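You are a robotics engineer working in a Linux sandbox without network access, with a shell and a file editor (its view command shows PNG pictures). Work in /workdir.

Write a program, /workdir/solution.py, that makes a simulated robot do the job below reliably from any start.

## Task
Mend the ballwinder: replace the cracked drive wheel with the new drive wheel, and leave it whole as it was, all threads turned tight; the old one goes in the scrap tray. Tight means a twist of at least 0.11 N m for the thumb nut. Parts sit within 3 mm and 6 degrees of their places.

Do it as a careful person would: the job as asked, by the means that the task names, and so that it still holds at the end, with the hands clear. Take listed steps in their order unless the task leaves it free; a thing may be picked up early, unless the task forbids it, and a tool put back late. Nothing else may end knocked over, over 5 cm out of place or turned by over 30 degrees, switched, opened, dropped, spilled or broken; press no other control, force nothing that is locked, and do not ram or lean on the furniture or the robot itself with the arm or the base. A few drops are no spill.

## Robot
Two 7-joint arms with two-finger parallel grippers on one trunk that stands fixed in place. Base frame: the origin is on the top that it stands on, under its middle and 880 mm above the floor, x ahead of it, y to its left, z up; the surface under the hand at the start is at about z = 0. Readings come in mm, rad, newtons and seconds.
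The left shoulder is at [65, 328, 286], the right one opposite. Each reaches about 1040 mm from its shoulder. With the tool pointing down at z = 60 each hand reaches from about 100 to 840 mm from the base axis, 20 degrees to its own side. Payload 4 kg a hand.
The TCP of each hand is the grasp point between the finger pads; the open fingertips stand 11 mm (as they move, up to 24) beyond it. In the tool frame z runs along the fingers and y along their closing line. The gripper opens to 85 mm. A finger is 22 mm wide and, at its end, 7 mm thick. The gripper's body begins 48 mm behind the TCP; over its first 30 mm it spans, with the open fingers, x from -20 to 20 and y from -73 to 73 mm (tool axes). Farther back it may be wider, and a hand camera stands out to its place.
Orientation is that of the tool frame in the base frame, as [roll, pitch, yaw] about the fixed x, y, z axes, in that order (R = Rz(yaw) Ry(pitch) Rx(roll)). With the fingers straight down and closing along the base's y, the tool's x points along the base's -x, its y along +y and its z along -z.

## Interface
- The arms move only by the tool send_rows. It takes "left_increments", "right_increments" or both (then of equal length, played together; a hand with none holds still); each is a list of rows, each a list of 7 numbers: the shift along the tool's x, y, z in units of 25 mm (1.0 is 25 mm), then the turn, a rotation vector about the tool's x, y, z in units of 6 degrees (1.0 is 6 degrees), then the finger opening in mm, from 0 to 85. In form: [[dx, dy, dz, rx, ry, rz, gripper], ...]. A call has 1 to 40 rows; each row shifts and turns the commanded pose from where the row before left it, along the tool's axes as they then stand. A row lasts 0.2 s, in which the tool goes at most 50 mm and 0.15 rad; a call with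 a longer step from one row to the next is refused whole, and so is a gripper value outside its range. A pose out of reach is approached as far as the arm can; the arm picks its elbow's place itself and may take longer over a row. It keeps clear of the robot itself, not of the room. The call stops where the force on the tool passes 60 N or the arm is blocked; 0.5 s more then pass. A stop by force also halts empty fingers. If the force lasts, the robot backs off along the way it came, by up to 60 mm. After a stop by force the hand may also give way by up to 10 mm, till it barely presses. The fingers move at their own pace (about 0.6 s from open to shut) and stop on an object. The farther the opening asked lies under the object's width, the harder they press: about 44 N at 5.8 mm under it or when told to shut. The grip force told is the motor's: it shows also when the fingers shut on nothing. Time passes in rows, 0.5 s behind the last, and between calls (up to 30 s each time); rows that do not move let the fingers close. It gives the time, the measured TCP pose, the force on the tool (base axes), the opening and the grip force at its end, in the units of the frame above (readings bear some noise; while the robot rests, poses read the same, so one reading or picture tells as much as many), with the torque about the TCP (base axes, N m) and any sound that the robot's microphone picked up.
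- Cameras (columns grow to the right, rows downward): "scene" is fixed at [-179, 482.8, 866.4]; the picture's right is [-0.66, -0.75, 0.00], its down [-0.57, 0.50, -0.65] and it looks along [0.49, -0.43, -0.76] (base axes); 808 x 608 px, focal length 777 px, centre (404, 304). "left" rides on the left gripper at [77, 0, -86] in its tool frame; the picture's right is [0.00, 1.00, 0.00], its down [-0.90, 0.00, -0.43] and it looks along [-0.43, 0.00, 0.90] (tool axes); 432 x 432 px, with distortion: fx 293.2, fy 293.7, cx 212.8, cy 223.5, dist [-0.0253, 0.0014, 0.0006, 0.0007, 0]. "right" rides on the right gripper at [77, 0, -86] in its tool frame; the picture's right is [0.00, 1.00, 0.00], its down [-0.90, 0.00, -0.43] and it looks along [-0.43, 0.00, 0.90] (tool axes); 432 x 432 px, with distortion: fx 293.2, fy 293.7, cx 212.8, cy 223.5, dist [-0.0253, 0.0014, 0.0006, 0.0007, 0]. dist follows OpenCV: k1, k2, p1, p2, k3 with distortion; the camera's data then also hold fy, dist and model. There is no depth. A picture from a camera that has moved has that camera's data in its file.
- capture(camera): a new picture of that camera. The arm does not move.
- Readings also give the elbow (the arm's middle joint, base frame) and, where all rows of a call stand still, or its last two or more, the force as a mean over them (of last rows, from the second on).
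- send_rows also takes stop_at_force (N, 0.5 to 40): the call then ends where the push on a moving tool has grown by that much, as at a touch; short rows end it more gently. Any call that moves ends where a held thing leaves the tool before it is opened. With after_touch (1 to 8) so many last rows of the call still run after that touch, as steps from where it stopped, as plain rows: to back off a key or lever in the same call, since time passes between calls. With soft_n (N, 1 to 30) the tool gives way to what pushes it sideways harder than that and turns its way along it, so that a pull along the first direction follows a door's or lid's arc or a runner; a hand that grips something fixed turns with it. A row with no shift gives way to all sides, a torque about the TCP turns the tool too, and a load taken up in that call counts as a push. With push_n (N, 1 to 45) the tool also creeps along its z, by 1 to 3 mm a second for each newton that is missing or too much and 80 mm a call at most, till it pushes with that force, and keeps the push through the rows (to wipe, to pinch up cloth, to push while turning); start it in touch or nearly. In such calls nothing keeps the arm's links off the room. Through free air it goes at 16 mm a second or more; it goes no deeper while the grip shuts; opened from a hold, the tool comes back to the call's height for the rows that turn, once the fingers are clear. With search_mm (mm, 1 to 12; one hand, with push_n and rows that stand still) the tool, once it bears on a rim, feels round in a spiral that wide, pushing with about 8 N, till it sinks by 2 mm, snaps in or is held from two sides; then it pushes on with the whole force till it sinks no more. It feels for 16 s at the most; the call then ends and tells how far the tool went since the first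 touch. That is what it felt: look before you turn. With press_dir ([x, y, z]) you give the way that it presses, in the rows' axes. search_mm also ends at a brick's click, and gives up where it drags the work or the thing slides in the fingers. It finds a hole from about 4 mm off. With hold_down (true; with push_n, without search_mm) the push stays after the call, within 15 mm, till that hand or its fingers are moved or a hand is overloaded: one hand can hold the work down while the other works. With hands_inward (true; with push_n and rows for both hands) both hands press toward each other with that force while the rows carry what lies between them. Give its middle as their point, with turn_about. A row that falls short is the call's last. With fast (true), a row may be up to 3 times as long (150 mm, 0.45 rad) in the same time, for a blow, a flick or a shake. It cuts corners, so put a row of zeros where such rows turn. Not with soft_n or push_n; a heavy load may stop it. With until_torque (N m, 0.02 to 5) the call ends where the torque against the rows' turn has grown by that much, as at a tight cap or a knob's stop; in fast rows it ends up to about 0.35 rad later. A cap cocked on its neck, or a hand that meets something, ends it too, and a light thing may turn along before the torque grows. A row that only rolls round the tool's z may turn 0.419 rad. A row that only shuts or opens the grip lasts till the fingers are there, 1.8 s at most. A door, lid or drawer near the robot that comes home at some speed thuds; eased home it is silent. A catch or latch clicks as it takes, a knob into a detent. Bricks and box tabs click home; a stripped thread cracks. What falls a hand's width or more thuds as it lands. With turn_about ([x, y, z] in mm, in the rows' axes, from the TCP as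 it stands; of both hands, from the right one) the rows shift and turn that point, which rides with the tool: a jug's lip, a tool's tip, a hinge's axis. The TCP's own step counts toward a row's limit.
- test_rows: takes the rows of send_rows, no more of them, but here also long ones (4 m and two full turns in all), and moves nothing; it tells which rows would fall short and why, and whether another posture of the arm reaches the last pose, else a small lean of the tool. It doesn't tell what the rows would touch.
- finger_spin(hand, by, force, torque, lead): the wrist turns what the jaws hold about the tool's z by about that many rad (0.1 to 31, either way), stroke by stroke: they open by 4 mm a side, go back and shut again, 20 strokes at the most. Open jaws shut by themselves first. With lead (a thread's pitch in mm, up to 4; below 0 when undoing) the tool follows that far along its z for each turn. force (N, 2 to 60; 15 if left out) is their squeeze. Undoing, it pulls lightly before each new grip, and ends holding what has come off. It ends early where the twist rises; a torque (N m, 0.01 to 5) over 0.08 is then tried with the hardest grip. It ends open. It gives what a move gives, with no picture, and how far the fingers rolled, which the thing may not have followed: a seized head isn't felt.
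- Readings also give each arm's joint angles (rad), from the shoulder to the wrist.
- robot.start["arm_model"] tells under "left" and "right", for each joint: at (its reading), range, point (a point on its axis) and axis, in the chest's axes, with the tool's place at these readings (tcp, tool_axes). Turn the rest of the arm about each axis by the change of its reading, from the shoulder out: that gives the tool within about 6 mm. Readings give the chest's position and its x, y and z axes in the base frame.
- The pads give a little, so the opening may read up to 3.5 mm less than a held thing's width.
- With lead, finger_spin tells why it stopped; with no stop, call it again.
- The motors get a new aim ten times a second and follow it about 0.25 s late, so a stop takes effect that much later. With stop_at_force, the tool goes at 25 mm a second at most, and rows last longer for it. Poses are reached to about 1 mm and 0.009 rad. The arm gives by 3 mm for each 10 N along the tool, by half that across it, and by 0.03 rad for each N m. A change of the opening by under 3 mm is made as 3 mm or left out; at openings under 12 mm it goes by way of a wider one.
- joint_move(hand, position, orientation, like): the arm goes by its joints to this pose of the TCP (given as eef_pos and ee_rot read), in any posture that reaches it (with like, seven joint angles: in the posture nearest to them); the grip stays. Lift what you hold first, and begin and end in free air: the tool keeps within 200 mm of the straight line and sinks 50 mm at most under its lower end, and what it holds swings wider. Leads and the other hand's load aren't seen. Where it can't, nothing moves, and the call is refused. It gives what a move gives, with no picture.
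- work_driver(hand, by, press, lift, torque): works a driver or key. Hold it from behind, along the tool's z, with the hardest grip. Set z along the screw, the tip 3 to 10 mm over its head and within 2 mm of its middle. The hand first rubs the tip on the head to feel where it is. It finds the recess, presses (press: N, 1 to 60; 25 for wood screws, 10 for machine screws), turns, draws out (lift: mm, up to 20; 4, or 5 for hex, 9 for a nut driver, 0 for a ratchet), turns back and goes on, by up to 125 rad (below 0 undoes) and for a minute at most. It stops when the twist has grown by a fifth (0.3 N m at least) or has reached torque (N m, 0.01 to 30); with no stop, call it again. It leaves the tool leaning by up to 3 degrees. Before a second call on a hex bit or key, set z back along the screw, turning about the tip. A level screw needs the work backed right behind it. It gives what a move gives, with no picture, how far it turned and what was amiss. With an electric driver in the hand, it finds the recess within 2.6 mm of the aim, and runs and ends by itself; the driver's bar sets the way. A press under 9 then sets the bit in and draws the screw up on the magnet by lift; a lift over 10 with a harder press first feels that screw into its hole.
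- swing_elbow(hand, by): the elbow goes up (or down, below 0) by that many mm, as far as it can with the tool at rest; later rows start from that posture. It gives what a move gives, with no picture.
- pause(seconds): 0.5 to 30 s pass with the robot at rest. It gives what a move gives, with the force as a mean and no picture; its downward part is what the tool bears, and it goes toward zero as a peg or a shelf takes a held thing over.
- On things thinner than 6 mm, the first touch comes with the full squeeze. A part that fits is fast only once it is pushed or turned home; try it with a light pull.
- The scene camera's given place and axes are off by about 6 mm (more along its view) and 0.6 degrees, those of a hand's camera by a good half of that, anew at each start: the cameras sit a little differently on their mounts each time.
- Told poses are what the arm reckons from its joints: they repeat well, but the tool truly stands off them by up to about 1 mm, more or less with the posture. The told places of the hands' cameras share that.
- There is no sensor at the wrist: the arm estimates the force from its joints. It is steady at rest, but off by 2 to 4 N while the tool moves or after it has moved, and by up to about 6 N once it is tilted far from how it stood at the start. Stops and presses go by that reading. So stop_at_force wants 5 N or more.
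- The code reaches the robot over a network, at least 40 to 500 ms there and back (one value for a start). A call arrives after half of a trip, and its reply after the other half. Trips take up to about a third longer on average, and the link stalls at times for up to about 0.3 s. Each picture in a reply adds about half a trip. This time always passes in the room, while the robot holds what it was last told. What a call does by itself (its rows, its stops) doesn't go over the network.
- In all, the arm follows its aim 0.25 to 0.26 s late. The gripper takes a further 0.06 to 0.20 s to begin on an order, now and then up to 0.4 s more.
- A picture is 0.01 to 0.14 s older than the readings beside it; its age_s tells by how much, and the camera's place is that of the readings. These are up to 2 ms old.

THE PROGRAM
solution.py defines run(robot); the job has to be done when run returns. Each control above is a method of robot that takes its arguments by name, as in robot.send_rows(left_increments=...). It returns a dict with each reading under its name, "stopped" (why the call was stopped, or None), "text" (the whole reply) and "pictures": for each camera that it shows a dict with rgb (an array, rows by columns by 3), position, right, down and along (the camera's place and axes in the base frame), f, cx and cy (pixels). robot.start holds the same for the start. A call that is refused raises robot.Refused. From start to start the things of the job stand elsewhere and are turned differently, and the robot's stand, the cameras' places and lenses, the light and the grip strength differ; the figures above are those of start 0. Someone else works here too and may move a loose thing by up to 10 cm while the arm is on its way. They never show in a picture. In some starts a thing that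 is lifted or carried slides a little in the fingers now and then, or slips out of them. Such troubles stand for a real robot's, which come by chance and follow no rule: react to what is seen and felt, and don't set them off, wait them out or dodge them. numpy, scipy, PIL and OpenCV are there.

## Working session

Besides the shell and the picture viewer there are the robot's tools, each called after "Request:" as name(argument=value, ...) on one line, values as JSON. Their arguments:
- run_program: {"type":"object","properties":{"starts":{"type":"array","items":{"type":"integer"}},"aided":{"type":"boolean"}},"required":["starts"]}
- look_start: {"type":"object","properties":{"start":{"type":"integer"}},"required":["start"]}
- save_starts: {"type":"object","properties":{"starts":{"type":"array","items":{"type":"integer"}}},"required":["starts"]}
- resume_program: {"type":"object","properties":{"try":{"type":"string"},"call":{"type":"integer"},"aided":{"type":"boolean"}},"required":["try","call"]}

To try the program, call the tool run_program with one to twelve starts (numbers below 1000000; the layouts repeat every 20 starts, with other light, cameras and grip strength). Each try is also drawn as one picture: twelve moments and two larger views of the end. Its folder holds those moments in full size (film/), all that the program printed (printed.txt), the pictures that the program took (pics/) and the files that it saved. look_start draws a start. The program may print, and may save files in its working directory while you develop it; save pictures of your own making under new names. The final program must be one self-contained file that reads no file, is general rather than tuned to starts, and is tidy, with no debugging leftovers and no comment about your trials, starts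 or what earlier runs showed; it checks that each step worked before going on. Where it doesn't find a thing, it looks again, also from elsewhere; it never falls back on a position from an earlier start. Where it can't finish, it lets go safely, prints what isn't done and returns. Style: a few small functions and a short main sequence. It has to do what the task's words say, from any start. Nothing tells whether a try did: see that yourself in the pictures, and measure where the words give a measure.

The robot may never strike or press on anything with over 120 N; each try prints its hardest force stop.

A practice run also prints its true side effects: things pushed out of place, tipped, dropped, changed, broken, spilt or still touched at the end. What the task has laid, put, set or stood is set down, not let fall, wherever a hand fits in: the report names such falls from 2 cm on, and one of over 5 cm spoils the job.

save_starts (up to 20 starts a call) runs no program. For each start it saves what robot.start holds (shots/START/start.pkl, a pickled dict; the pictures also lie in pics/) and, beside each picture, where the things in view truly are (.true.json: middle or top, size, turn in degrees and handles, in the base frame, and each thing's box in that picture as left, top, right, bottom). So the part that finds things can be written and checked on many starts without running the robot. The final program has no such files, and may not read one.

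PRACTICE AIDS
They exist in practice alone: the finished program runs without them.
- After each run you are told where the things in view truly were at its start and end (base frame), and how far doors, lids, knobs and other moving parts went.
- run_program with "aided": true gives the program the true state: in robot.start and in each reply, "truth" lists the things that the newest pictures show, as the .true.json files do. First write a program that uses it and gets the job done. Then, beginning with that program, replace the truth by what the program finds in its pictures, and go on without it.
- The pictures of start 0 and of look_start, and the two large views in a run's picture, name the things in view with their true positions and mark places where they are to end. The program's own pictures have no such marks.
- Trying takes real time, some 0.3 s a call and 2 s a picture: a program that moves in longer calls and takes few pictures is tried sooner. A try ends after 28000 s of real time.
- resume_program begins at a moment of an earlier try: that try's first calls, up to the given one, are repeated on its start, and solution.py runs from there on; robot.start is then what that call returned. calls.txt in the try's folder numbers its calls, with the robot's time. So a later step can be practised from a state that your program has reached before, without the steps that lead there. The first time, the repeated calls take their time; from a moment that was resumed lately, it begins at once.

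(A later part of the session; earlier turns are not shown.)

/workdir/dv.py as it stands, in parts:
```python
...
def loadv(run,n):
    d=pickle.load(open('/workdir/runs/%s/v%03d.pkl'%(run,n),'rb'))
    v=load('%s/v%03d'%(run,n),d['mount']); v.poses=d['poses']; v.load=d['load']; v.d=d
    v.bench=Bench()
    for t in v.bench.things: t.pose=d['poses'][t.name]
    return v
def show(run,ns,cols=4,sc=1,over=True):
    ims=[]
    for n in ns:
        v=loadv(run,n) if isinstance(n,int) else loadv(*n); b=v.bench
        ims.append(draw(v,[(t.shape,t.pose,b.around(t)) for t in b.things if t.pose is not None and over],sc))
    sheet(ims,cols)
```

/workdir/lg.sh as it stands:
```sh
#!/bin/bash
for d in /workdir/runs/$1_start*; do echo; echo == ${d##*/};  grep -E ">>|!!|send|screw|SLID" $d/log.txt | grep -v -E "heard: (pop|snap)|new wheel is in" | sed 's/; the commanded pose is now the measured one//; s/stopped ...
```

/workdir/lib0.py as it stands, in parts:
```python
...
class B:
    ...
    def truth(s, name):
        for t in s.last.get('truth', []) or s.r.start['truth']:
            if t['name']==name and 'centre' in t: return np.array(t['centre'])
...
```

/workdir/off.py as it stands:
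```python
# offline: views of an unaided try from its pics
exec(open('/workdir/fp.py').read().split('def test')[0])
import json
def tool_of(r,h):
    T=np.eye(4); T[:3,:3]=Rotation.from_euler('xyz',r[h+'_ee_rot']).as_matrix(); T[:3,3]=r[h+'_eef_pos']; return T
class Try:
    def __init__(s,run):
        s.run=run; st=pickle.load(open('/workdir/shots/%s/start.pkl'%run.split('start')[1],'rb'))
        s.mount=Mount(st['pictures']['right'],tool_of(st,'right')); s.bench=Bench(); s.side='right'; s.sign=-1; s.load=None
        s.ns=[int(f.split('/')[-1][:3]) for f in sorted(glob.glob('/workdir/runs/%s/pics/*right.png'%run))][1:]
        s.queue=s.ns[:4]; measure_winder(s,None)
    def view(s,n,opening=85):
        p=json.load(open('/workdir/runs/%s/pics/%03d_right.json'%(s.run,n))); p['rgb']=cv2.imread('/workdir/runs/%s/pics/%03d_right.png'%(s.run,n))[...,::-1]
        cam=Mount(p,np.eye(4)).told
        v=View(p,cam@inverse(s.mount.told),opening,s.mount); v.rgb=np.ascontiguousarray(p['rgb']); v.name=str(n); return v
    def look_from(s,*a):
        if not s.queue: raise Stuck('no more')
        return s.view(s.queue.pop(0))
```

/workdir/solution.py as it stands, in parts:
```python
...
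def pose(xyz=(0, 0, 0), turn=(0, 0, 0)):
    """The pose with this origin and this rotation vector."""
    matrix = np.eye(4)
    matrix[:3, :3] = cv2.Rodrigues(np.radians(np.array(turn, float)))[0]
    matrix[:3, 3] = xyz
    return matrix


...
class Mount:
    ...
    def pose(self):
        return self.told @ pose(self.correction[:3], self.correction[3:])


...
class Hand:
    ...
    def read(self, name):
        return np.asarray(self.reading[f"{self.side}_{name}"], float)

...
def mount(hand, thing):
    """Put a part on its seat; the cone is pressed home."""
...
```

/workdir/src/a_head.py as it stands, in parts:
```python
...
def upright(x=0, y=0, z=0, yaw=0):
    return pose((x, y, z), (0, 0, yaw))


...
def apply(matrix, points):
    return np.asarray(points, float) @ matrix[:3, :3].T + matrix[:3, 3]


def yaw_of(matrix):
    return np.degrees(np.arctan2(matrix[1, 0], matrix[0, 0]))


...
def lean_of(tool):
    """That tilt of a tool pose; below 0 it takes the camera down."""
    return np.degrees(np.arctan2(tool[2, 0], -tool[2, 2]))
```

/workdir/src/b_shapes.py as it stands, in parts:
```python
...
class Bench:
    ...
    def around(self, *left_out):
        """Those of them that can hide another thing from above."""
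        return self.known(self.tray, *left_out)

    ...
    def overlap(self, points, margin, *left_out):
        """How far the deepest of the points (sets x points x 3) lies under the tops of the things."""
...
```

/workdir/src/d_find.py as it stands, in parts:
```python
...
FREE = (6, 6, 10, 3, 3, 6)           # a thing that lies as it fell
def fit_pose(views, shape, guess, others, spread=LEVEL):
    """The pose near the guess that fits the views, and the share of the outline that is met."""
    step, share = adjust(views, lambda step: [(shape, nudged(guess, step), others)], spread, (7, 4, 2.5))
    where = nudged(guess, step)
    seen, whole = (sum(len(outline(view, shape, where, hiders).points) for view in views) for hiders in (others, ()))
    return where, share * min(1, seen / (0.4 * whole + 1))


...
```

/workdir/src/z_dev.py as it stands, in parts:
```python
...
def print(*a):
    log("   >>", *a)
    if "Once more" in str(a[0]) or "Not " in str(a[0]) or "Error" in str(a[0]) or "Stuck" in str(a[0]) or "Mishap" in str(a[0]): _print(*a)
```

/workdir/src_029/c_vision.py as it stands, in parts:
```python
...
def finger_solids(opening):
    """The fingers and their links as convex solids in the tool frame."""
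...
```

Request:
run_program(starts=[316,317,302,303], aided=true)

```text
start 316: the program ran to its end; ended at 677 s after 387 calls; force stops 0; side effects: none; picture: runs/032_start316/film.png
truly, at the start (base frame, mm): drive wheel middle [330.0, 335.0, 25.0], turned -131.0 degrees; winder bridge middle [254.0, 68.0, 69.0], turned -90.0 degrees; winder crank middle [246.0, 14.0, 99.0], turned -120.0 degrees; winder cone middle [254.0, 107.0, 119.0], turned -90.0 degrees; thumb nut middle [254.0, 30.0, 99.0], turned -90.0 degrees; cracked drive wheel middle [254.0, 30.0, 51.0], turned -90.0 degrees; scrap tray top [360.0, -255.0, 16.0], turned -90.0 degrees; leaflet middle [602.0, -70.0, 133.0], turned -91.0 degrees; paste dauber middle [500.0, 320.0, 30.0], turned 90.0 degrees; ballwinder base middle [254.0, 65.0, 71.0], turned -90.0 degrees; winder repair board middle [320.0, 65.0, 6.0], turned -90.0 degrees; scrap tray middle [360.0, -255.0, 25.0], turned -90.0 degrees; paste pot middle [510.0, 400.0, 15.0], turned -90.0 degrees
truly, at the end (base frame, mm): drive wheel middle [254.0, 29.0, 51.0], turned 168.0 degrees; winder bridge middle [254.0, 68.0, 69.0], turned -90.0 degrees; winder crank middle [245.0, 14.0, 99.0], turned -120.0 degrees; winder cone middle [254.0, 106.0, 119.0], turned -89.0 degrees; thumb nut middle [254.0, 30.0, 99.0], turned 78.0 degrees; cracked drive wheel middle [360.0, -256.0, 29.0], turned -137.0 degrees; scrap tray top [360.0, -255.0, 16.0], turned -90.0 degrees; ballwinder base middle [254.0, 65.0, 71.0], turned -90.0 degrees; winder repair board middle [320.0, 65.0, 6.0], turned -90.0 degrees; paste pot middle [510.0, 400.0, 15.0], turned -90.0 degrees; paste dauber middle [500.0, 320.0, 30.0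], turned 90.0 degrees; scrap tray middle [360.0, -255.0, 25.0], turned -90.0 degrees; leaflet middle [602.0, -70.0, 133.0], turned -91.0 degrees; ink pad middle [299.0, 710.0, 8.0], turned -90.0 degrees; pattern weight middle [620.0, 470.0, 23.0], turned 90.0 degrees; repair ticket middle [430.0, 710.0, 1.0], turned -90.0 degrees
truly, parts that move: packing table top center drawer slides from 0 (shut) to 288 (open) mm: 0 at the start, 0 to 0 on the way, 0 at the end; card embosser roller turns from 0 (shut) to 360 (open) degrees: 0 at the start, 0 to 0 on the way, 0 at the end; card embosser roller yoke slides from 0 (shut) to 4 (open) mm: 0 at the start, 0 to 0 on the way, 0 at the end; card embosser lower roller turns from 0 (shut) to 360 (open) degrees: 0 at the start, 0 to 0 on the way, 0 at the end
Once more: the new wheel was not where it had been.

start 317: the program ran to its end; ended at 808 s after 400 calls; force stops 0; side effects: none; picture: runs/032_start317/film.png
truly, at the start (base frame, mm): drive wheel middle [357.0, 321.0, 25.0], turned 150.0 degrees; winder bridge middle [254.0, 68.0, 69.0], turned -90.0 degrees; winder crank middle [246.0, 14.0, 99.0], turned -120.0 degrees; winder cone middle [254.0, 107.0, 119.0], turned -90.0 degrees; thumb nut middle [254.0, 30.0, 99.0], turned -90.0 degrees; cracked drive wheel middle [254.0, 30.0, 51.0], turned -90.0 degrees; scrap tray top [360.0, -255.0, 16.0], turned -90.0 degrees; leaflet middle [580.0, -78.0, 133.0], turned -90.0 degrees; paste dauber middle [500.0, 320.0, 30.0], turned 90.0 degrees; paste pot middle [510.0, 400.0, 15.0], turned -90.0 degrees; card embosser pressure lever middle [827.0, 32.0, 116.0], turned to -40.0 degrees (shut -40.0, open 10.0); scrap tray middle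 [360.0, -255.0, 25.0], turned -90.0 degrees; pattern weight middle [620.0, 470.0, 23.0], turned 90.0 degrees; card embosser crank middle [790.0, 288.0, 115.0], turned to 0.0 degrees (shut 0.0, open 360.0); winder repair board middle [320.0, 65.0, 6.0], turned -90.0 degrees; pattern weight middle [620.0, 550.0, 23.0], turned 90.0 degrees
truly, at the end (base frame, mm): drive wheel middle [254.0, 30.0, 51.0], turned 96.0 degrees; winder bridge middle [254.0, 68.0, 69.0], turned -90.0 degrees; winder crank middle [246.0, 14.0, 99.0], turned -119.0 degrees; winder cone middle [254.0, 106.0, 119.0], turned -89.0 degrees; thumb nut middle [254.0, 30.0, 99.0], turned 85.0 degrees; cracked drive wheel middle [361.0, -255.0, 29.0], turned -138.0 degrees; scrap tray top [360.0, -255.0, 16.0], turned -90.0 degrees; ballwinder base middle [254.0, 65.0, 71.0], turned -90.0 degrees; winder repair board middle [320.0, 65.0, 6.0], turned -90.0 degrees; paste pot middle [510.0, 400.0, 15.0], turned -90.0 degrees; paste dauber middle [500.0, 320.0, 30.0], turned 90.0 degrees; scrap tray middle [360.0, -255.0, 25.0], turned -90.0 degrees; leaflet middle [580.0, -78.0, 133.0], turned -90.0 degrees; pattern weight middle [620.0, 470.0, 23.0], turned 90.0 degrees
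truly, parts that move: card embosser pressure lever turns from -40 (shut) to 10 (open) degrees: -40 at the start, -40 to -40 on the way, -40 at the end; card embosser crank turns from 0 (shut) to 360 (open) degrees: 0 at the start, 0 to 0 on the way, 0 at the end; card embosser roller yoke slides from 0 (shut) to 4 (open) mm: 0 at the start, 0 to 0 on the way, 0 at the end; button press lever turns from -55 (shut) to -5 (open) degrees: -55 at the start, -55 to -55 on the way, -55 at the end; card embosser roller turns from 0 (shut) to 360 (open) degrees: 0 at the start, 0 to 0 on the way, 0 at the end; card embosser lower roller turns from 0 (shut) to 360 (open) degrees: 0 at the start, 0 to 0 on the way, 0 at the end
Once more: the bridge did not come up with the fingers.

start 302: the program ran to its end; ended at 751 s after 445 calls; force stops 0; side effects: none; picture: runs/032_start302/film.png
truly, at the start (base frame, mm): drive wheel middle [348.0, 255.0, 25.0], turned -34.0 degrees; winder bridge middle [254.0, -32.0, 69.0], turned -90.0 degrees; winder crank middle [246.0, -86.0, 99.0], turned -120.0 degrees; winder cone middle [254.0, 7.0, 119.0], turned -90.0 degrees; thumb nut middle [254.0, -70.0, 99.0], turned -90.0 degrees; cracked drive wheel middle [254.0, -70.0, 51.0], turned -90.0 degrees; scrap tray top [360.0, -355.0, 16.0], turned -90.0 degrees; paste dauber middle [500.0, 220.0, 30.0], turned 90.0 degrees; leaflet middle [580.0, -178.0, 133.0], turned -90.0 degrees; paste pot middle [510.0, 300.0, 15.0], turned -90.0 degrees; winder repair board middle [320.0, -35.0, 6.0], turned -90.0 degrees; ballwinder base middle [254.0, -35.0, 71.0], turned -90.0 degrees; scrap tray middle [360.0, -355.0, 25.0], turned -90.0 degrees; card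 embosser crank middle [790.0, 188.0, 115.0], turned to 0.0 degrees (shut 0.0, open 360.0); card embosser roller yoke middle [790.0, 50.0, 91.0], slid to 0.0 (shut 0.0, open 4.0); card embosser roller middle [790.0, 50.0, 66.0], turned to 0.0 degrees (shut 0.0, open 360.0)
truly, at the end (base frame, mm): drive wheel middle [254.0, -70.0, 51.0], turned -84.0 degrees; winder bridge middle [254.0, -31.0, 69.0], turned -90.0 degrees; winder crank middle [246.0, -86.0, 99.0], turned -120.0 degrees; winder cone middle [254.0, 7.0, 119.0], turned -84.0 degrees; thumb nut middle [254.0, -70.0, 99.0], turned 63.0 degrees; cracked drive wheel middle [361.0, -354.0, 29.0], turned -148.0 degrees; scrap tray top [360.0, -355.0, 16.0], turned -90.0 degrees; ballwinder base middle [254.0, -35.0, 71.0], turned -90.0 degrees; winder repair board middle [320.0, -35.0, 6.0], turned -90.0 degrees; ink pad middle [300.0, 610.0, 8.0], turned -90.0 degrees; repair ticket middle [430.0, 610.0, 1.0], turned -90.0 degrees; paste pot middle [510.0, 300.0, 15.0], turned -90.0 degrees; leaflet middle [580.0, -178.0, 133.0], turned -90.0 degrees; scrap tray middle [360.0, -355.0, 25.0], turned -90.0 degrees; paste dauber middle [500.0, 220.0, 30.0], turned 90.0 degrees; pattern weight middle [620.0, 450.0, 23.0], turned 90.0 degrees
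truly, parts that move: card embosser crank turns from 0 (shut) to 360 (open) degrees: 0 at the start, 0 to 0 on the way, 0 at the end; card embosser roller yoke slides from 0 (shut) to 4 (open) mm: 0 at the start, 0 to 0 on the way, 0 at the end; card embosser roller turns from 0 (shut) to 360 (open) degrees: 0 at the start, 0 to 0 on the way, 0 at the end; packing table top center drawer slides from 0 (shut) to 288 (open) mm: 0 at the start, 0 to 0 on the way, 0 at the end
Once more: the cone slipped out of the fingers.
Once more: the thumb nut was not where it had been.
Once more: the thumb nut slipped out of the fingers.

start 303: the program ran to its end; ended at 670 s after 394 calls; force stops 0; side effects: none; picture: runs/032_start303/film.png
truly, at the start (base frame, mm): drive wheel middle [275.0, 257.0, 25.0], turned -153.0 degrees; winder bridge middle [254.0, 18.0, 69.0], turned -90.0 degrees; winder crank middle [246.0, -36.0, 99.0], turned -120.0 degrees; winder cone middle [254.0, 57.0, 119.0], turned -90.0 degrees; thumb nut middle [254.0, -20.0, 99.0], turned -90.0 degrees; cracked drive wheel middle [254.0, -20.0, 51.0], turned -90.0 degrees; scrap tray top [360.0, -305.0, 16.0], turned -90.0 degrees; leaflet middle [580.0, -128.0, 133.0], turned -90.0 degrees; paste dauber middle [500.0, 270.0, 30.0], turned 90.0 degrees; scrap tray middle [360.0, -305.0, 25.0], turned -90.0 degrees; winder repair board middle [320.0, 15.0, 6.0], turned -90.0 degrees; ballwinder base middle [254.0, 15.0, 71.0], turned -90.0 degrees; paste pot middle [510.0, 350.0, 15.0], turned -90.0 degrees; card embosser crank middle [790.0, 238.0, 115.0], turned to 0.0 degrees (shut 0.0, open 360.0)
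truly, at the end (base frame, mm): drive wheel middle [254.0, -20.0, 51.0], turned 165.0 degrees; winder bridge middle [254.0, 19.0, 69.0], turned -90.0 degrees; winder crank middle [246.0, -36.0, 99.0], turned -120.0 degrees; winder cone middle [254.0, 57.0, 119.0], turned -88.0 degrees; thumb nut middle [254.0, -20.0, 99.0], turned 65.0 degrees; cracked drive wheel middle [360.0, -305.0, 29.0], turned -145.0 degrees; scrap tray top [360.0, -305.0, 16.0], turned -90.0 degrees; ballwinder base middle [254.0, 15.0, 71.0], turned -90.0 degrees; winder repair board middle [320.0, 15.0, 6.0], turned -90.0 degrees; paste pot middle [510.0, 350.0, 15.0], turned -90.0 degrees; paste dauber middle [500.0, 270.0, 30.0], turned 90.0 degrees; ink pad middle [300.0, 660.0, 8.0], turned -90.0 degrees; scrap tray middle [360.0, -305.0, 25.0], turned -90.0 degrees; leaflet middle [580.0, -128.0, 133.0], turned -90.0 degrees; repair ticket middle [430.0, 660.0, 1.0], turned -90.0 degrees; pattern weight middle [620.0, 420.0, 23.0], turned 90.0 degrees
truly, parts that move: card embosser crank turns from 0 (shut) to 360 (open) degrees: 0 at the start, 0 to 0 on the way, 0 at the end; packing table top center drawer slides from 0 (shut) to 288 (open) mm: 0 at the start, 0 to 0 on the way, 0 at the end; card embosser roller turns from 0 (shut) to 360 (open) degrees: 0 at the start, 0 to 0 on the way, 0 at the end; card embosser lower roller turns from 0 (shut) to 360 (open) degrees: 0 at the start, 0 to 0 on the way, 0 at the end
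Once more: the thumb nut is not between the fingers.
```

```bash
cd /workdir && ./lg.sh 031 40
```

```text
== 031_start*grep: /workdir/runs/031_start*/log.txt: No such file or directory
```

```bash
cd /workdir && ./lg.sh 032 40; grep -n -B8 -A3 "did not come up" runs/032_start317/log.txt;  grep -n -B4 -A8 "not between" runs/032_start303/log.txt
```

```text
== 032_start302
  173 v012 follow_slide SLID crank err[-0.6 -0.3  0.7] yaw+0.0 TILT35 tilt 34
  215 v022 follow_slide SLID bridge err[ 0.  -0.9  1.9] yaw-0.0 tilt 0
  322     send ['r 4: the held thing left the tool'] [ 387.9 -200.8  123.7]
   >> Once more: the cone slipped out of the fingers.
   !! cone believed [ 387.9 -200.8  123.7] tool [ 387.7 -200.2  189.7] w 0.0 true ([401.0, -219.0, 57.0], -84.0, 0, [12.0, 102.0])
  334 v050 measure_again >> base err[-0.6 -0.7  0.5] yaw+0.1 crank err[-0.5 -1.   0. ] yaw+0.7
  374 v053 find_part >> found cone [ 400.6 -219.1   12. ] tilt 0 err[-0.4 -0.1  0. ]
  392 v058 follow_slide SLID cone err[-1.  -0.6  0.4] tilt 0
   >> Once more: the thumb nut was not where it had been.
   !! thumb nut believed [ 398.7 -153.2   12. ] tool [ 398.6 -154.3  100.6] w 42.0 true ([362.0, -198.0, 24.0], 54.0, 1, [12.0, 35.0])
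  441 v069 measure_again >> base err[-0.6 -0.7  0.5] yaw+0.1 crank err[0.  0.8 0. ] yaw-0.4 TILT5
  483 v072 find_part >> found thumb nut [ 348.9 -211.6   12. ] tilt 0 err[-1.1 -0.6 -0.5]
  497     send ['r 1: the held thing left the tool'] [ 350.  -211.6   46.3]
   >> Once more: the thumb nut slipped out of the fingers.
   !! thumb nut believed [ 350.  -211.6   46.3] tool [ 350.  -211.7   80.9] w 0.0 true ([350.0, -212.0, 24.0], 53.0, 0, [12.0, 35.0])
  510 v079 measure_again >> base err[-0.6 -0.7  0.5] yaw+0.1 crank err[-0.   0.8  0. ] yaw-0.6 TILT5
  552 v082 find_part >> found thumb nut [ 348.6 -212.4   12. ] tilt 0 err[-1.4 -0.4 -0.5]
627:4: 683:2: 728:4: 734:2: 739:2: depth 6.14

== 032_start303
  231 v022 follow_slide SLID bridge err[ 0.7 -1.2  0.4] yaw-0.1 tilt 0
   >> Once more: the thumb nut is not between the fingers.
   !! thumb nut believed [ 398.1 -104.1   12. ] tool [ 398.5 -103.9   45.5] w 42.4 true ([418.0, -51.0, 24.0], 57.0, 0, [12.0, 35.0])
  421 v059 measure_again >> base err[-0.  -0.2  0.5] yaw+0.0 crank err[-0.2  1.1 -0. ] yaw+1.0
  464 v062 find_part >> found thumb nut [417.5 -50.4  12. ] tilt 0 err[-0.5  0.6 -0.5]
644:4: 651:2: 655:2: depth 6.15

== 032_start316
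  241 v022 follow_slide SLID bridge err[0.7 1.4 1. ] yaw+0.2 tilt 0
   >> Once more: the new wheel was not where it had been.
   !! new wheel believed [329.8 335.7  12. ] tool [329.3 336.  105.5] w 43.5 true ([271.0, 349.0, 25.0], -130.0, 0, [12.0, 38.0])
  317 v038 measure_again >> base err[-0.   0.2  0.5] yaw-0.1 crank err[-0.2  0.5  0. ] yaw+0.3
  331 v041 find_part >> found new wheel [271.4 349.2  12. ] tilt 0 err[0.4 0.2 0. ]
526:4: 648:4: 655:3: 662:2: depth 6.15

== 032_start317
  281     send ['r 10: the held thing left the tool'] [254.   67.6 112.4]
   >> Once more: the bridge did not come up with the fingers.
   !! bridge believed [254.   67.6 112.4] tool [253.9  67.6 137.6] w 0.0 true ([254.0, 68.0, 69.0], -90.0, 0, [64.0, 74.0])
  297 v025 measure_again >> base err[ 0.1 -0.1  0.5] yaw+0.2 crank err[-0.3 -0.4  0. ] yaw+0.4
  328 v028 find_part >> found bridge [254.5  68.5  63.9] tilt 0 err[ 0.5  0.5 -0.1] yaw-0.4
  348 v032 follow_slide SLID bridge err[1.3 0.2 1.5] yaw+0.0 tilt 0
  477 r 5: it sank and bears again, or is held from two sides [253.9  67.   63.8]
  548 r 5: it sank and bears again, or is held from two sides [254.4  30.1  74.2]
721:3: 773:4: 783:4: 790:2: depth 6.08
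16-  253     send ['heard: pop'] None [253.7 105.7 109.9]
17-      v017 likeness 0.63 cone err[ 0.4 -0.9 -0.8]
18-  255 v017 follow_slide
19-  264 v018 glimpse cone 0.86 err[-0.4  0.2  0. ]
20-  267 v019 glimpse bridge 0.74 err[-0.4 -0.   0. ] yaw+0.2
21-  274 v020 glimpse bridge 0.78 err[-0.1 -0.1  0. ] yaw+0.3
22-  277 v021 take_hold bridge err[ 0.1 -0.1  0. ] yaw+0.3 w 31.9 32.9
23-  281     send ['stopped in row 10 (right hand): the held thing left the tool; the commanded pose is now the measured one'] stopped in row 10 (right hand): the held thing left the tool [254.   67.6 112.4]
24:   >> Once more: the bridge did not come up with the fingers.
25-   !! bridge believed [254.   67.6 112.4] tool [253.9  67.6 137.6] w 0.0 true ([254.0, 68.0, 69.0], -90.0, 0, [64.0, 74.0])
26-  285 v022 empty_hand
27-  297 v025 measure_again >> base err[ 0.1 -0.1  0.5] yaw+0.2 crank err[-0.3 -0.4  0. ] yaw+0.4
63-  395 v052 lower_onto_seat base err[-0.  -0.2  0.5] yaw+0.0 end [-0.1 -0.4  0.1] [-1.5  0.5  2.1]
64-  397 v053 glimpse crank 0.77 err[-0.3  0.8 -0. ] yaw+0.4
65-  400 v054 glimpse thumb nut 1.00 err[ 0.1 -1.1 -0.5]
66-  406 v055 glimpse thumb nut 0.00 err[-19.9 -53.1  -0.5]
67:   >> Once more: the thumb nut is not between the fingers.
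68-   !! thumb nut believed [ 398.1 -104.1   12. ] tool [ 398.5 -103.9   45.5] w 42.4 true ([418.0, -51.0, 24.0], 57.0, 0, [12.0, 35.0])
69-  410 v056 empty_hand
70-  421 v059 measure_again >> base err[-0.  -0.2  0.5] yaw+0.0 crank err[-0.2  1.1 -0. ] yaw+1.0
71-  464 v062 find_part >> found thumb nut [417.5 -50.4  12. ] tilt 0 err[-0.5  0.6 -0.5]
72-  471 v063 glimpse thumb nut 1.00 err[ 0.3 -0.5 -0.5]
73-  476 v064 glimpse thumb nut 0.90 err[ 0.6  0.2 -0.5]
74-  477 v065 take_hold thumb nut err[ 0.3 -0.8 -0.5] w 28.0 27.4
75-      v066 likeness 0.83 thumb nut err[ 0.1 -0.1 -0.5]
```

```bash
cd /workdir && cat > res2.py <<'E'
# usage: res2.py RUN "python that sets the believed poses on b" "steps"  -> solution.py going on from an unaided try
exec(open('off.py').read())
r=Try(sys.argv[1]); b=r.bench; FIRST={k:getattr(b,k).pose.tolist() for k in ('base','crank')}
for t in (b.nut,b.crank,b.cone): t.pose=b.board@t.berth
exec(sys.argv[2])
tmpl=open('res.py').read().split("src+='''")[1].split("'''%")[0]
src=''.join(open(f).read() for f in sorted(glob.glob('src/[a-f]_*.py'))+['src/z_dev.py'])
open('solution.py','w').write(src+tmpl%({t.name:None if t.pose is None else t.pose.tolist() for t in b.things},FIRST,r.mount.correction.tolist(),sys.argv[3]))
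E
python3 res2.py 030_start317 "b.new_wheel.pose=b.old_wheel.pose; b.tray.pose=upright(360,-255,12,0); b.old_wheel.pose=upright(360,-255,16); b.cone.pose=upright(350,-20,125)" "[(mount,right,bench.cone),(mount,right,bench.crank)]" && tail -22 solution.py | cut -c1-150
```

```text
    log("   >>", *a)
    if "Once more" in str(a[0]) or "Not " in str(a[0]) or "Error" in str(a[0]) or "Stuck" in str(a[0]) or "Mishap" in str(a[0]): _print(*a)

POSES={'base': [[-0.006716436917805639, -0.9999774444831888, 0.0, 254.08410435499883], [0.9999774444831887, -0.00671643691780564, 0.0, 31.111912052256
def _run(robot):
    pics = {}
    for side in ("left", "right"): pics[side] = robot.capture(camera=side)["pictures"][side]
    robot.start = dict(robot.pause(seconds=0.5), pictures=pics)
    bench = Bench()
    left = Hand(robot, bench, "left", pointing_down((340, 450, 330), 70, 20), [-0.4, 0.2, 0, 1.6, 0, 1.3, 2.2])
    right = Hand(robot, bench, "right", pointing_down((280, 0, 340), -90, 25), [1.0, 0.3, 0, 1.5, 0, 1.3, 0.6])
    right.mount.correction[:] = MOUNT
    for t in bench.things: t.pose = None if POSES[t.name] is None else np.array(POSES[t.name])
    bench.board = np.array(FIRST["base"]); bench.crank.seat = inverse(bench.board) @ np.array(FIRST["crank"])
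    steps = [(mount,right,bench.cone),(mount,right,bench.crank)]
    first = [True]
    def wrapped_step(hand, thing):
        if first.pop() if first else False: raise Mishap("resumed")
        return steps[0][0](hand, thing)
    persist(wrapped_step, *steps[0][1:])
    for step in steps[1:]: persist(*step)
    right.rise(100); right.look(); print("Not stuck")
```

Request:
resume_program(try="030_start317", call=286, aided=true)

```text
start 317: the program ran to its end; ended at 1149 s after 162 calls; force stops 0; side effects: none; picture: runs/033_start317/film.png
truly, at the start (base frame, mm): drive wheel middle [357.0, 321.0, 25.0], turned 150.0 degrees; winder bridge middle [254.0, 68.0, 69.0], turned -90.0 degrees; winder crank middle [246.0, 14.0, 99.0], turned -120.0 degrees; winder cone middle [254.0, 107.0, 119.0], turned -90.0 degrees; thumb nut middle [254.0, 30.0, 99.0], turned -90.0 degrees; cracked drive wheel middle [254.0, 30.0, 51.0], turned -90.0 degrees; scrap tray top [360.0, -255.0, 16.0], turned -90.0 degrees; leaflet middle [580.0, -78.0, 133.0], turned -90.0 degrees; paste dauber middle [500.0, 320.0, 30.0], turned 90.0 degrees; paste pot middle [510.0, 400.0, 15.0], turned -90.0 degrees; card embosser pressure lever middle [827.0, 32.0, 116.0], turned to -40.0 degrees (shut -40.0, open 10.0); scrap tray middle [360.0, -255.0, 25.0], turned -90.0 degrees; pattern weight middle [620.0, 470.0, 23.0], turned 90.0 degrees; card embosser crank middle [790.0, 288.0, 115.0], turned to 0.0 degrees (shut 0.0, open 360.0); winder repair board middle [320.0, 65.0, 6.0], turned -90.0 degrees; pattern weight middle [620.0, 550.0, 23.0], turned 90.0 degrees
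truly, at the end (base frame, mm): drive wheel middle [254.0, 30.0, 51.0], turned 89.0 degrees; winder bridge middle [254.0, 69.0, 69.0], turned -90.0 degrees; winder crank middle [245.0, 15.0, 99.0], turned -119.0 degrees; winder cone middle [254.0, 107.0, 119.0], turned -11.0 degrees; thumb nut middle [398.0, -53.0, 24.0], turned 73.0 degrees; cracked drive wheel middle [360.0, -256.0, 29.0], turned -139.0 degrees; scrap tray top [360.0, -255.0, 16.0], turned -90.0 degrees; ballwinder base middle [254.0, 65.0, 71.0], turned -90.0 degrees; winder repair board middle [320.0, 65.0, 6.0], turned -90.0 degrees; paste pot middle [510.0, 400.0, 15.0], turned -90.0 degrees; paste dauber middle [500.0, 320.0, 30.0], turned 90.0 degrees; scrap tray middle [360.0, -255.0, 25.0], turned -90.0 degrees; leaflet middle [580.0, -78.0, 133.0], turned -90.0 degrees; pattern weight middle [620.0, 470.0, 23.0], turned 90.0 degrees; ink pad middle [300.0, 710.0, 8.0], turned -90.0 degrees; repair ticket middle [430.0, 710.0, 1.0], turned -90.0 degrees
truly, parts that move: card embosser pressure lever turns from -40 (shut) to 10 (open) degrees: -40 at the start, -40 to -40 on the way, -40 at the end; card embosser crank turns from 0 (shut) to 360 (open) degrees: 0 at the start, 0 to 0 on the way, 0 at the end; card embosser roller yoke slides from 0 (shut) to 4 (open) mm: 0 at the start, 0 to 0 on the way, 0 at the end; button press lever turns from -55 (shut) to -5 (open) degrees: -55 at the start, -55 to -55 on the way, -55 at the end; card embosser roller turns from 0 (shut) to 360 (open) degrees: 0 at the start, 0 to 0 on the way, 0 at the end; card embosser lower roller turns from 0 (shut) to 360 (open) degrees: 0 at the start, 0 to 0 on the way, 0 at the end
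Once more: resumed.
Once more: the cone slipped out of the fingers.
Once more: the cone had toppled.
Once more: the cone had toppled.
Not stuck
```

```bash
cd /workdir && cat runs/033_start317/log.txt | cut -c1-200; python3 res2.py 030_start316 "b.bridge.pose=upright(315,90,120,90)" "[(take_off,right,bench.bridge)]"
```

```text
   >> Once more: resumed.
   !! cone believed [350. -20. 125.] tool [290.3  48.6 199.7] w 43.7 true ([409.0, -21.0, 32.0], -129.0, 101, [-4.0, 67.0])
  686 v001 empty_hand
  698 v004 measure_again >> base err[-0.2  1.1  0.5] yaw+0.4 crank err[-13.8  -7.7   0. ] yaw-31.6
  742 v007 find_part >> found cone [375.2   7.8  42. ] tilt 104 err[-0.1  0.9 -0.5] TILT101
  747 v008 glimpse crank 0.25 err[-13.8  -7.7   0. ] yaw-31.6
  789 v011 find_part >> found crank [404.   37.9  12. ] tilt 0 err[-0.   0.7  0. ] yaw+0.4
  794 v012 glimpse thumb nut 1.00 err[ 0.7  1.3 -0.5]
  798 v013 glimpse cone 0.75 err[ 0.9  1.8 -0.5] TILT101
  806 v014 glimpse cone 0.82 err[ 0.9  1.5 -0.5] TILT101
  808 v015 take_hold cone err[ 0.9  3.5 -5.5] TILT94 w 6.5 32.3
  813     send ['heard: thud', 'stopped in row 6 (right hand): the held thing left the tool; the commanded pose is now the measured one'] stopped in row 6 (right hand): the held thing left the tool [3
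   >> Once more: the cone slipped out of the fingers.
   !! cone believed [391.7 122.4 118.9] tool [393.5 117.1 160.5] w 0.0 true ([378.0, 3.0, 32.0], -174.0, 101, [-4.0, 67.0])
  817 v016 empty_hand
  831 v019 measure_again >> base err[-0.2  1.1  0.5] yaw+0.4 crank err[-2.   0.7  0. ] yaw-0.6
  875 v022 find_part >> found cone [373.   47.5  41.3] tilt 103 err[-0.1  0.9 -0.7] TILT101
  881 v023 glimpse crank 0.76 err[-0.6  1.2 -0. ] yaw+0.7
  883 v024 glimpse thumb nut 1.00 err[-0.8  0.7 -0.5]
  888 v025 glimpse cone 0.77 err[ 0.9  0.8 -0.7] TILT101
  894 v026 glimpse cone 0.79 err[ 1.2  0.5 -0.7] TILT101
  896 v027 take_hold cone err[ 2.2  3.5 -7.7] TILT91 w 6.0 32.1
   >> let go cone tilt 103 [ 1.1  0.8  0.3  1.2 -0.3  1.1 -0.6] [201.2 -47.9 565. ]
   >> Once more: the cone had toppled.
   !! cone believed [398.4 157.1  41.3] tool [280.8   0.7 340.1] w 20.9 true ([405.0, 109.0, 32.0], -169.0, 101, [-4.0, 67.0])
  920 v028 empty_hand
  932 v031 measure_again >> base err[-0.2  1.1  0.5] yaw+0.4 crank err[-3.6  7.2 -0. ] yaw-2.3
  976 v034 find_part >> found cone [396.7 153.8  41.3] tilt 102 err[ 0.4  1.7 -0.3] TILT101
  982 v035 glimpse crank 0.96 err[-0.9  1.5  0. ] yaw+0.3
  989 v036 glimpse cone 0.92 err[ 1.1  0.  -0.3] TILT101
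  998 v037 glimpse cone 0.71 err[ 0.3 -1.2 -0.3] TILT101
 1000 v038 take_hold cone err[-0.7 -2.2 -0.3] TILT101 w 31.2 32.7
   >> let go cone tilt 27 [ 0.2  0.9 -0.7  2.   0.1 -0.2  0.7] [ 368.1 -261.   564. ]
   >> Once more: the cone had toppled.
   !! cone believed [398.8 145.6  26.3] tool [279.9  -0.2 340. ] w 43.7 true ([396.0, 141.0, 57.0], -10.0, 0, [12.0, 102.0])
 1026 v039 empty_hand
 1038 v042 measure_again >> base err[-0.2  1.1  0.5] yaw+0.4 crank err[-0.9  1.5  0. ] yaw+0.3
 1081 v045 find_part >> found cone [395.6 141.3  12. ] tilt 0 err[-0.4  0.3  0. ]
 1085 v046 glimpse crank 0.96 err[-0.4  1.4  0. ] yaw+0.2
 1089 v047 glimpse cone 1.00 err[-0.3  1.6 -0. ]
 1094 v048 glimpse cone 0.96 err[-0.3  0.7  0. ]
 1097 v049 take_hold cone err[0.6 0.9 0. ] w 29.5 33.5
      v050 likeness 0.66 cone err[-0.4  0.8 -0.1]
 1102 v050 follow_slide
 1110 v050 lower_onto_seat base err[-0.2  1.1  0.5] yaw+0.4 end [ 0.8 -0.4  1.7] [0.6 0.6 2.5]
 1114     send ['heard: snap'] None [254.5 107.9  74.5]
 1118 v051 glimpse cone 0.93 err[0.2 0.9 0. ]
 1122 v052 glimpse crank 0.86 err[-1.4  1.7 -0. ] yaw+0.4
 1127 v053 glimpse crank 0.73 err[-1.2  1.4 -0. ] yaw+0.2
 1130 v054 take_hold crank err[-0.4  1.2 -0. ] yaw+0.2 w 20.9 32.6
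      v055 likeness 0.56 crank err[ 0.9  1.9 -0.4] yaw-0.2
 1136 v055 follow_slide
 1143 v055 lower_onto_seat base err[-0.2  1.1  0.5] yaw+0.4 end [ 0.3 -0.1 -0.2] [2.  1.6 3.3]
 1146 v056 glimpse crank 0.84 err[ 0.8  1.8 -0. ] yaw+0.6
   >> Not stuck
END drive wheel [254.0, 30.0, 51.0] 89.0 0 [38.0, 64.0]
END winder bridge [254.0, 69.0, 69.0] -90.0 0 [64.0, 74.0]
END winder crank [245.0, 15.0, 99.0] -119.0 0 [74.0, 124.0]
END winder cone [254.0, 107.0, 119.0] -11.0 0 [74.0, 164.0]
END thumb nut [398.0, -53.0, 24.0] 73.0 0 [12.0, 35.0]
END cracked drive wheel [360.0, -256.0, 29.0] -139.0 0 [16.0, 42.0]
END ballwinder base [254.0, 65.0, 71.0] -90.0 0 [12.0, 131.0]
END scrap tray [360.0, -255.0, 25.0] -90.0 0 [12.0, 38.0]
```

Request:
resume_program(try="030_start316", call=112, aided=true)

```text
start 316: the program ran to its end; ended at 541 s after 113 calls; force stops 0; side effects: none; picture: runs/034_start316/film.png
truly, at the start (base frame, mm): drive wheel middle [330.0, 335.0, 25.0], turned -131.0 degrees; winder bridge middle [254.0, 68.0, 69.0], turned -90.0 degrees; winder crank middle [246.0, 14.0, 99.0], turned -120.0 degrees; winder cone middle [254.0, 107.0, 119.0], turned -90.0 degrees; thumb nut middle [254.0, 30.0, 99.0], turned -90.0 degrees; cracked drive wheel middle [254.0, 30.0, 51.0], turned -90.0 degrees; scrap tray top [360.0, -255.0, 16.0], turned -90.0 degrees; leaflet middle [602.0, -70.0, 133.0], turned -91.0 degrees; paste dauber middle [500.0, 320.0, 30.0], turned 90.0 degrees; ballwinder base middle [254.0, 65.0, 71.0], turned -90.0 degrees; winder repair board middle [320.0, 65.0, 6.0], turned -90.0 degrees; scrap tray middle [360.0, -255.0, 25.0], turned -90.0 degrees; paste pot middle [510.0, 400.0, 15.0], turned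 -90.0 degrees
truly, at the end (base frame, mm): drive wheel middle [330.0, 335.0, 25.0], turned -131.0 degrees; winder bridge middle [399.0, 121.0, 17.0], turned -90.0 degrees; winder crank middle [398.0, 14.0, 37.0], turned -91.0 degrees; winder cone middle [398.0, -115.0, 57.0], turned -86.0 degrees; thumb nut middle [398.0, -53.0, 24.0], turned 67.0 degrees; cracked drive wheel middle [253.0, 29.0, 51.0], turned -87.0 degrees; scrap tray top [360.0, -255.0, 16.0], turned -90.0 degrees; winder repair board middle [320.0, 65.0, 6.0], turned -90.0 degrees; ballwinder base middle [253.0, 65.0, 71.0], turned -89.0 degrees; paste dauber middle [500.0, 320.0, 30.0], turned 90.0 degrees; leaflet middle [602.0, -70.0, 133.0], turned -91.0 degrees; paste pot middle [510.0, 400.0, 15.0], turned -90.0 degrees; card embosser roller middle [790.0, 150.0, 66.0], turned to 0.0 degrees (shut 0.0, open 360.0); scrap tray middle [360.0, -255.0, 25.0], turned -90.0 degrees; ink pad middle [299.0, 710.0, 8.0], turned -90.0 degrees; pattern weight middle [620.0, 470.0, 23.0], turned 90.0 degrees
truly, parts that move: packing table top center drawer slides from 0 (shut) to 288 (open) mm: 0 at the start, 0 to 0 on the way, 0 at the end; card embosser roller turns from 0 (shut) to 360 (open) degrees: 0 at the start, 0 to 0 on the way, 0 at the end; card embosser roller yoke slides from 0 (shut) to 4 (open) mm: 0 at the start, 0 to 0 on the way, 0 at the end; card embosser lower roller turns from 0 (shut) to 360 (open) degrees: 0 at the start, 0 to 0 on the way, 0 at the end
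Once more: resumed.
Once more: the fingers met something on their way down to the bridge.
Once more: the fingers met something on their way down to the bridge.
Not stuck
```

```bash
cd /workdir && cat runs/034_start316/log.txt | cut -c1-200
```

```text
   >> Once more: resumed.
   !! bridge believed [315.  90. 120.] tool [344.  102.7 199.9] w 46.5 true ([316.0, 105.0, 37.0], -65.0, 180, [32.0, 42.0])
  247 v001 empty_hand
  257 v004 measure_again >> base err[0.6 0.5 0.5] yaw+0.2 crank err[ 1.7  0.1 -0. ] yaw+1.2
  338 v013 find_part >> found bridge [316.9 105.2  32.4] tilt 0 err[0.9 0.2 0.4] yaw+0.4 TILT180
  342 v014 glimpse bridge 0.57 err[1.1 1.  0.4] yaw+0.3 TILT180
   >> Once more: the fingers met something on their way down to the bridge.
   !! bridge believed [317.1 106.   32.4] tool [306.5 133.6  61.5] w 39.2 true ([316.0, 105.0, 37.0], -65.0, 180, [32.0, 42.0])
  351 v015 empty_hand
  362 v018 measure_again >> base err[0.6 0.5 0.5] yaw+0.2 crank err[ 1.7  0.1 -0. ] yaw+1.2
  416 v024 find_part >> found bridge [316.3 105.5  32. ] tilt 0 err[1.3 0.5 0. ] yaw+0.6 TILT180
  421 v025 glimpse bridge 0.83 err[0.9 1.1 0. ] yaw+0.5 TILT180
   >> Once more: the fingers met something on their way down to the bridge.
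   !! bridge believed [315.9 106.1  32. ] tool [305.3 132.7  61.9] w 39.2 true ([315.0, 105.0, 37.0], -65.0, 180, [32.0, 42.0])
  430 v026 empty_hand
  440 v029 measure_again >> base err[1.6 0.5 0.5] yaw-0.8 crank err[ 1.7  0.1 -0. ] yaw+1.2
  494 v035 find_part >> found bridge [315.4 105.6  32.7] tilt 0 err[1.4 0.6 0.7] yaw-0.2 TILT180
  498 v036 glimpse bridge 0.65 err[1.1 1.  0.7] yaw-0.3 TILT180
  503 v037 glimpse bridge 0.67 err[0.8 1.5 0.7] yaw-0.3 TILT180
  505 v038 take_hold bridge err[0.3 0.7 0.7] yaw-0.3 TILT180 w 32.0 43.3
      v039 likeness 0.63 bridge err[0.4 1.5 1.2] yaw+0.3 TILT180
  511 v039 follow_slide
  518 v040 glimpse bridge 0.96 err[1.  0.5 0. ] yaw+0.1 TILT180
  520 v041 glimpse bridge 0.98 err[0.9 0.6 0. ] yaw+0.0 TILT180
  526 v042 glimpse bridge 0.92 err[1.4 0.9 0. ] yaw+0.2 TILT180
  528 v043 take_hold bridge err[0.4 0.9 0. ] yaw+0.2 TILT180 w 32.0 43.4
      v044 likeness 0.78 bridge err[0.  0.1 0.6] yaw+0.2 TILT180
  531 v044 follow_slide
  538 v045 glimpse bridge 0.99 err[ 1.4 -0.   0. ] yaw+0.1 TILT180
   >> Not stuck
END drive wheel [330.0, 335.0, 25.0] -131.0 0 [12.0, 38.0]
END winder bridge [399.0, 121.0, 17.0] -90.0 180 [12.0, 22.0]
END winder crank [398.0, 14.0, 37.0] -91.0 0 [12.0, 62.0]
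END winder cone [398.0, -115.0, 57.0] -86.0 0 [12.0, 102.0]
END thumb nut [398.0, -53.0, 24.0] 67.0 0 [12.0, 35.0]
END cracked drive wheel [253.0, 29.0, 51.0] -87.0 0 [38.0, 64.0]
END ballwinder base [253.0, 65.0, 71.0] -89.0 0 [12.0, 131.0]
END scrap tray [360.0, -255.0, 25.0] -90.0 0 [12.0, 38.0]
```

```bash
cd /workdir && cat > o5.py <<'E'
exec(open('off.py').read())
# ends of the bridge
def ends(vs,b,w):
    t=b.bridge; o=[]
    for turn in (0,180):
        g=w@upright(yaw=turn)
        for _ in range(2): g,s=fit_pose(vs,t.shape,g,b.around(t),FREE)
        o.append('%.3f (yaw %.0f)'%(s,yaw_of(g)))
    return o
for run,ns in (('034_start316',(5,6,7)),('034_start316',(8,9,10)),('034_start316',(11,12,13)),('034_start316',(19,20,21)),('032_start317',(26,27,28)),('025_start120',(43,44,45)),('025_start123',(76,77,78))):
    vs=[loadv(run,n) for n in ns]; nx=loadv(run,14 if run.startswith('034') else ns[-1]+1)
    tr=vs[0].truth['winder bridge']; print(run,ns,tr['yaw'],tr['tilt'],ends(vs,vs[0].bench,nx.bench.bridge.pose))
# what the blocked grips come near to
v=loadv('034_start316',15); b=v.bench
for n in (15,26):
    v=loadv('034_start316',n); f=np.vstack(finger_solids(v.opening))
    print(n,'lean %.0f'%lean_of(v.tool),[np.round(b.overlap(apply(v.tool,f*(s,1,1))[None],m,b.bridge),1) for s in (1,.5,0) for m in (0,4)])
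E
python3 o5.py; python3 - <<'E'
exec(open('/workdir/dv.py').read())
show('034_start316',[15,26,37],3,1,False)
E
```

```text
034_start316 (5, 6, 7) -65.0 180 ['0.637 (yaw 115)', '0.600 (yaw -65)']
034_start316 (8, 9, 10) -65.0 180 ['0.629 (yaw 116)', '0.596 (yaw -66)']
034_start316 (11, 12, 13) -65.0 180 ['0.660 (yaw 116)', '0.618 (yaw -65)']
034_start316 (19, 20, 21) -65.0 180 ['0.631 (yaw 116)', '0.582 (yaw -65)']
032_start317 (26, 27, 28) -90.0 0 ['0.765 (yaw 90)', '0.769 (yaw -90)']
025_start120 (43, 44, 45) -90.0 14 ['0.982 (yaw 90)', '0.899 (yaw -90)']
025_start123 (76, 77, 78) -92.0 2 ['0.728 (yaw 89)', '0.696 (yaw -91)']
15 lean 20 [array([-6.2]), array([-6.2]), array([-3.9]), array([-3.9]), array([-6.4]), array([29.6])]
26 lean -20 [array([-6.5]), array([-6.5]), array([-4.3]), array([26.5]), array([-6.9]), array([29.1])]
```

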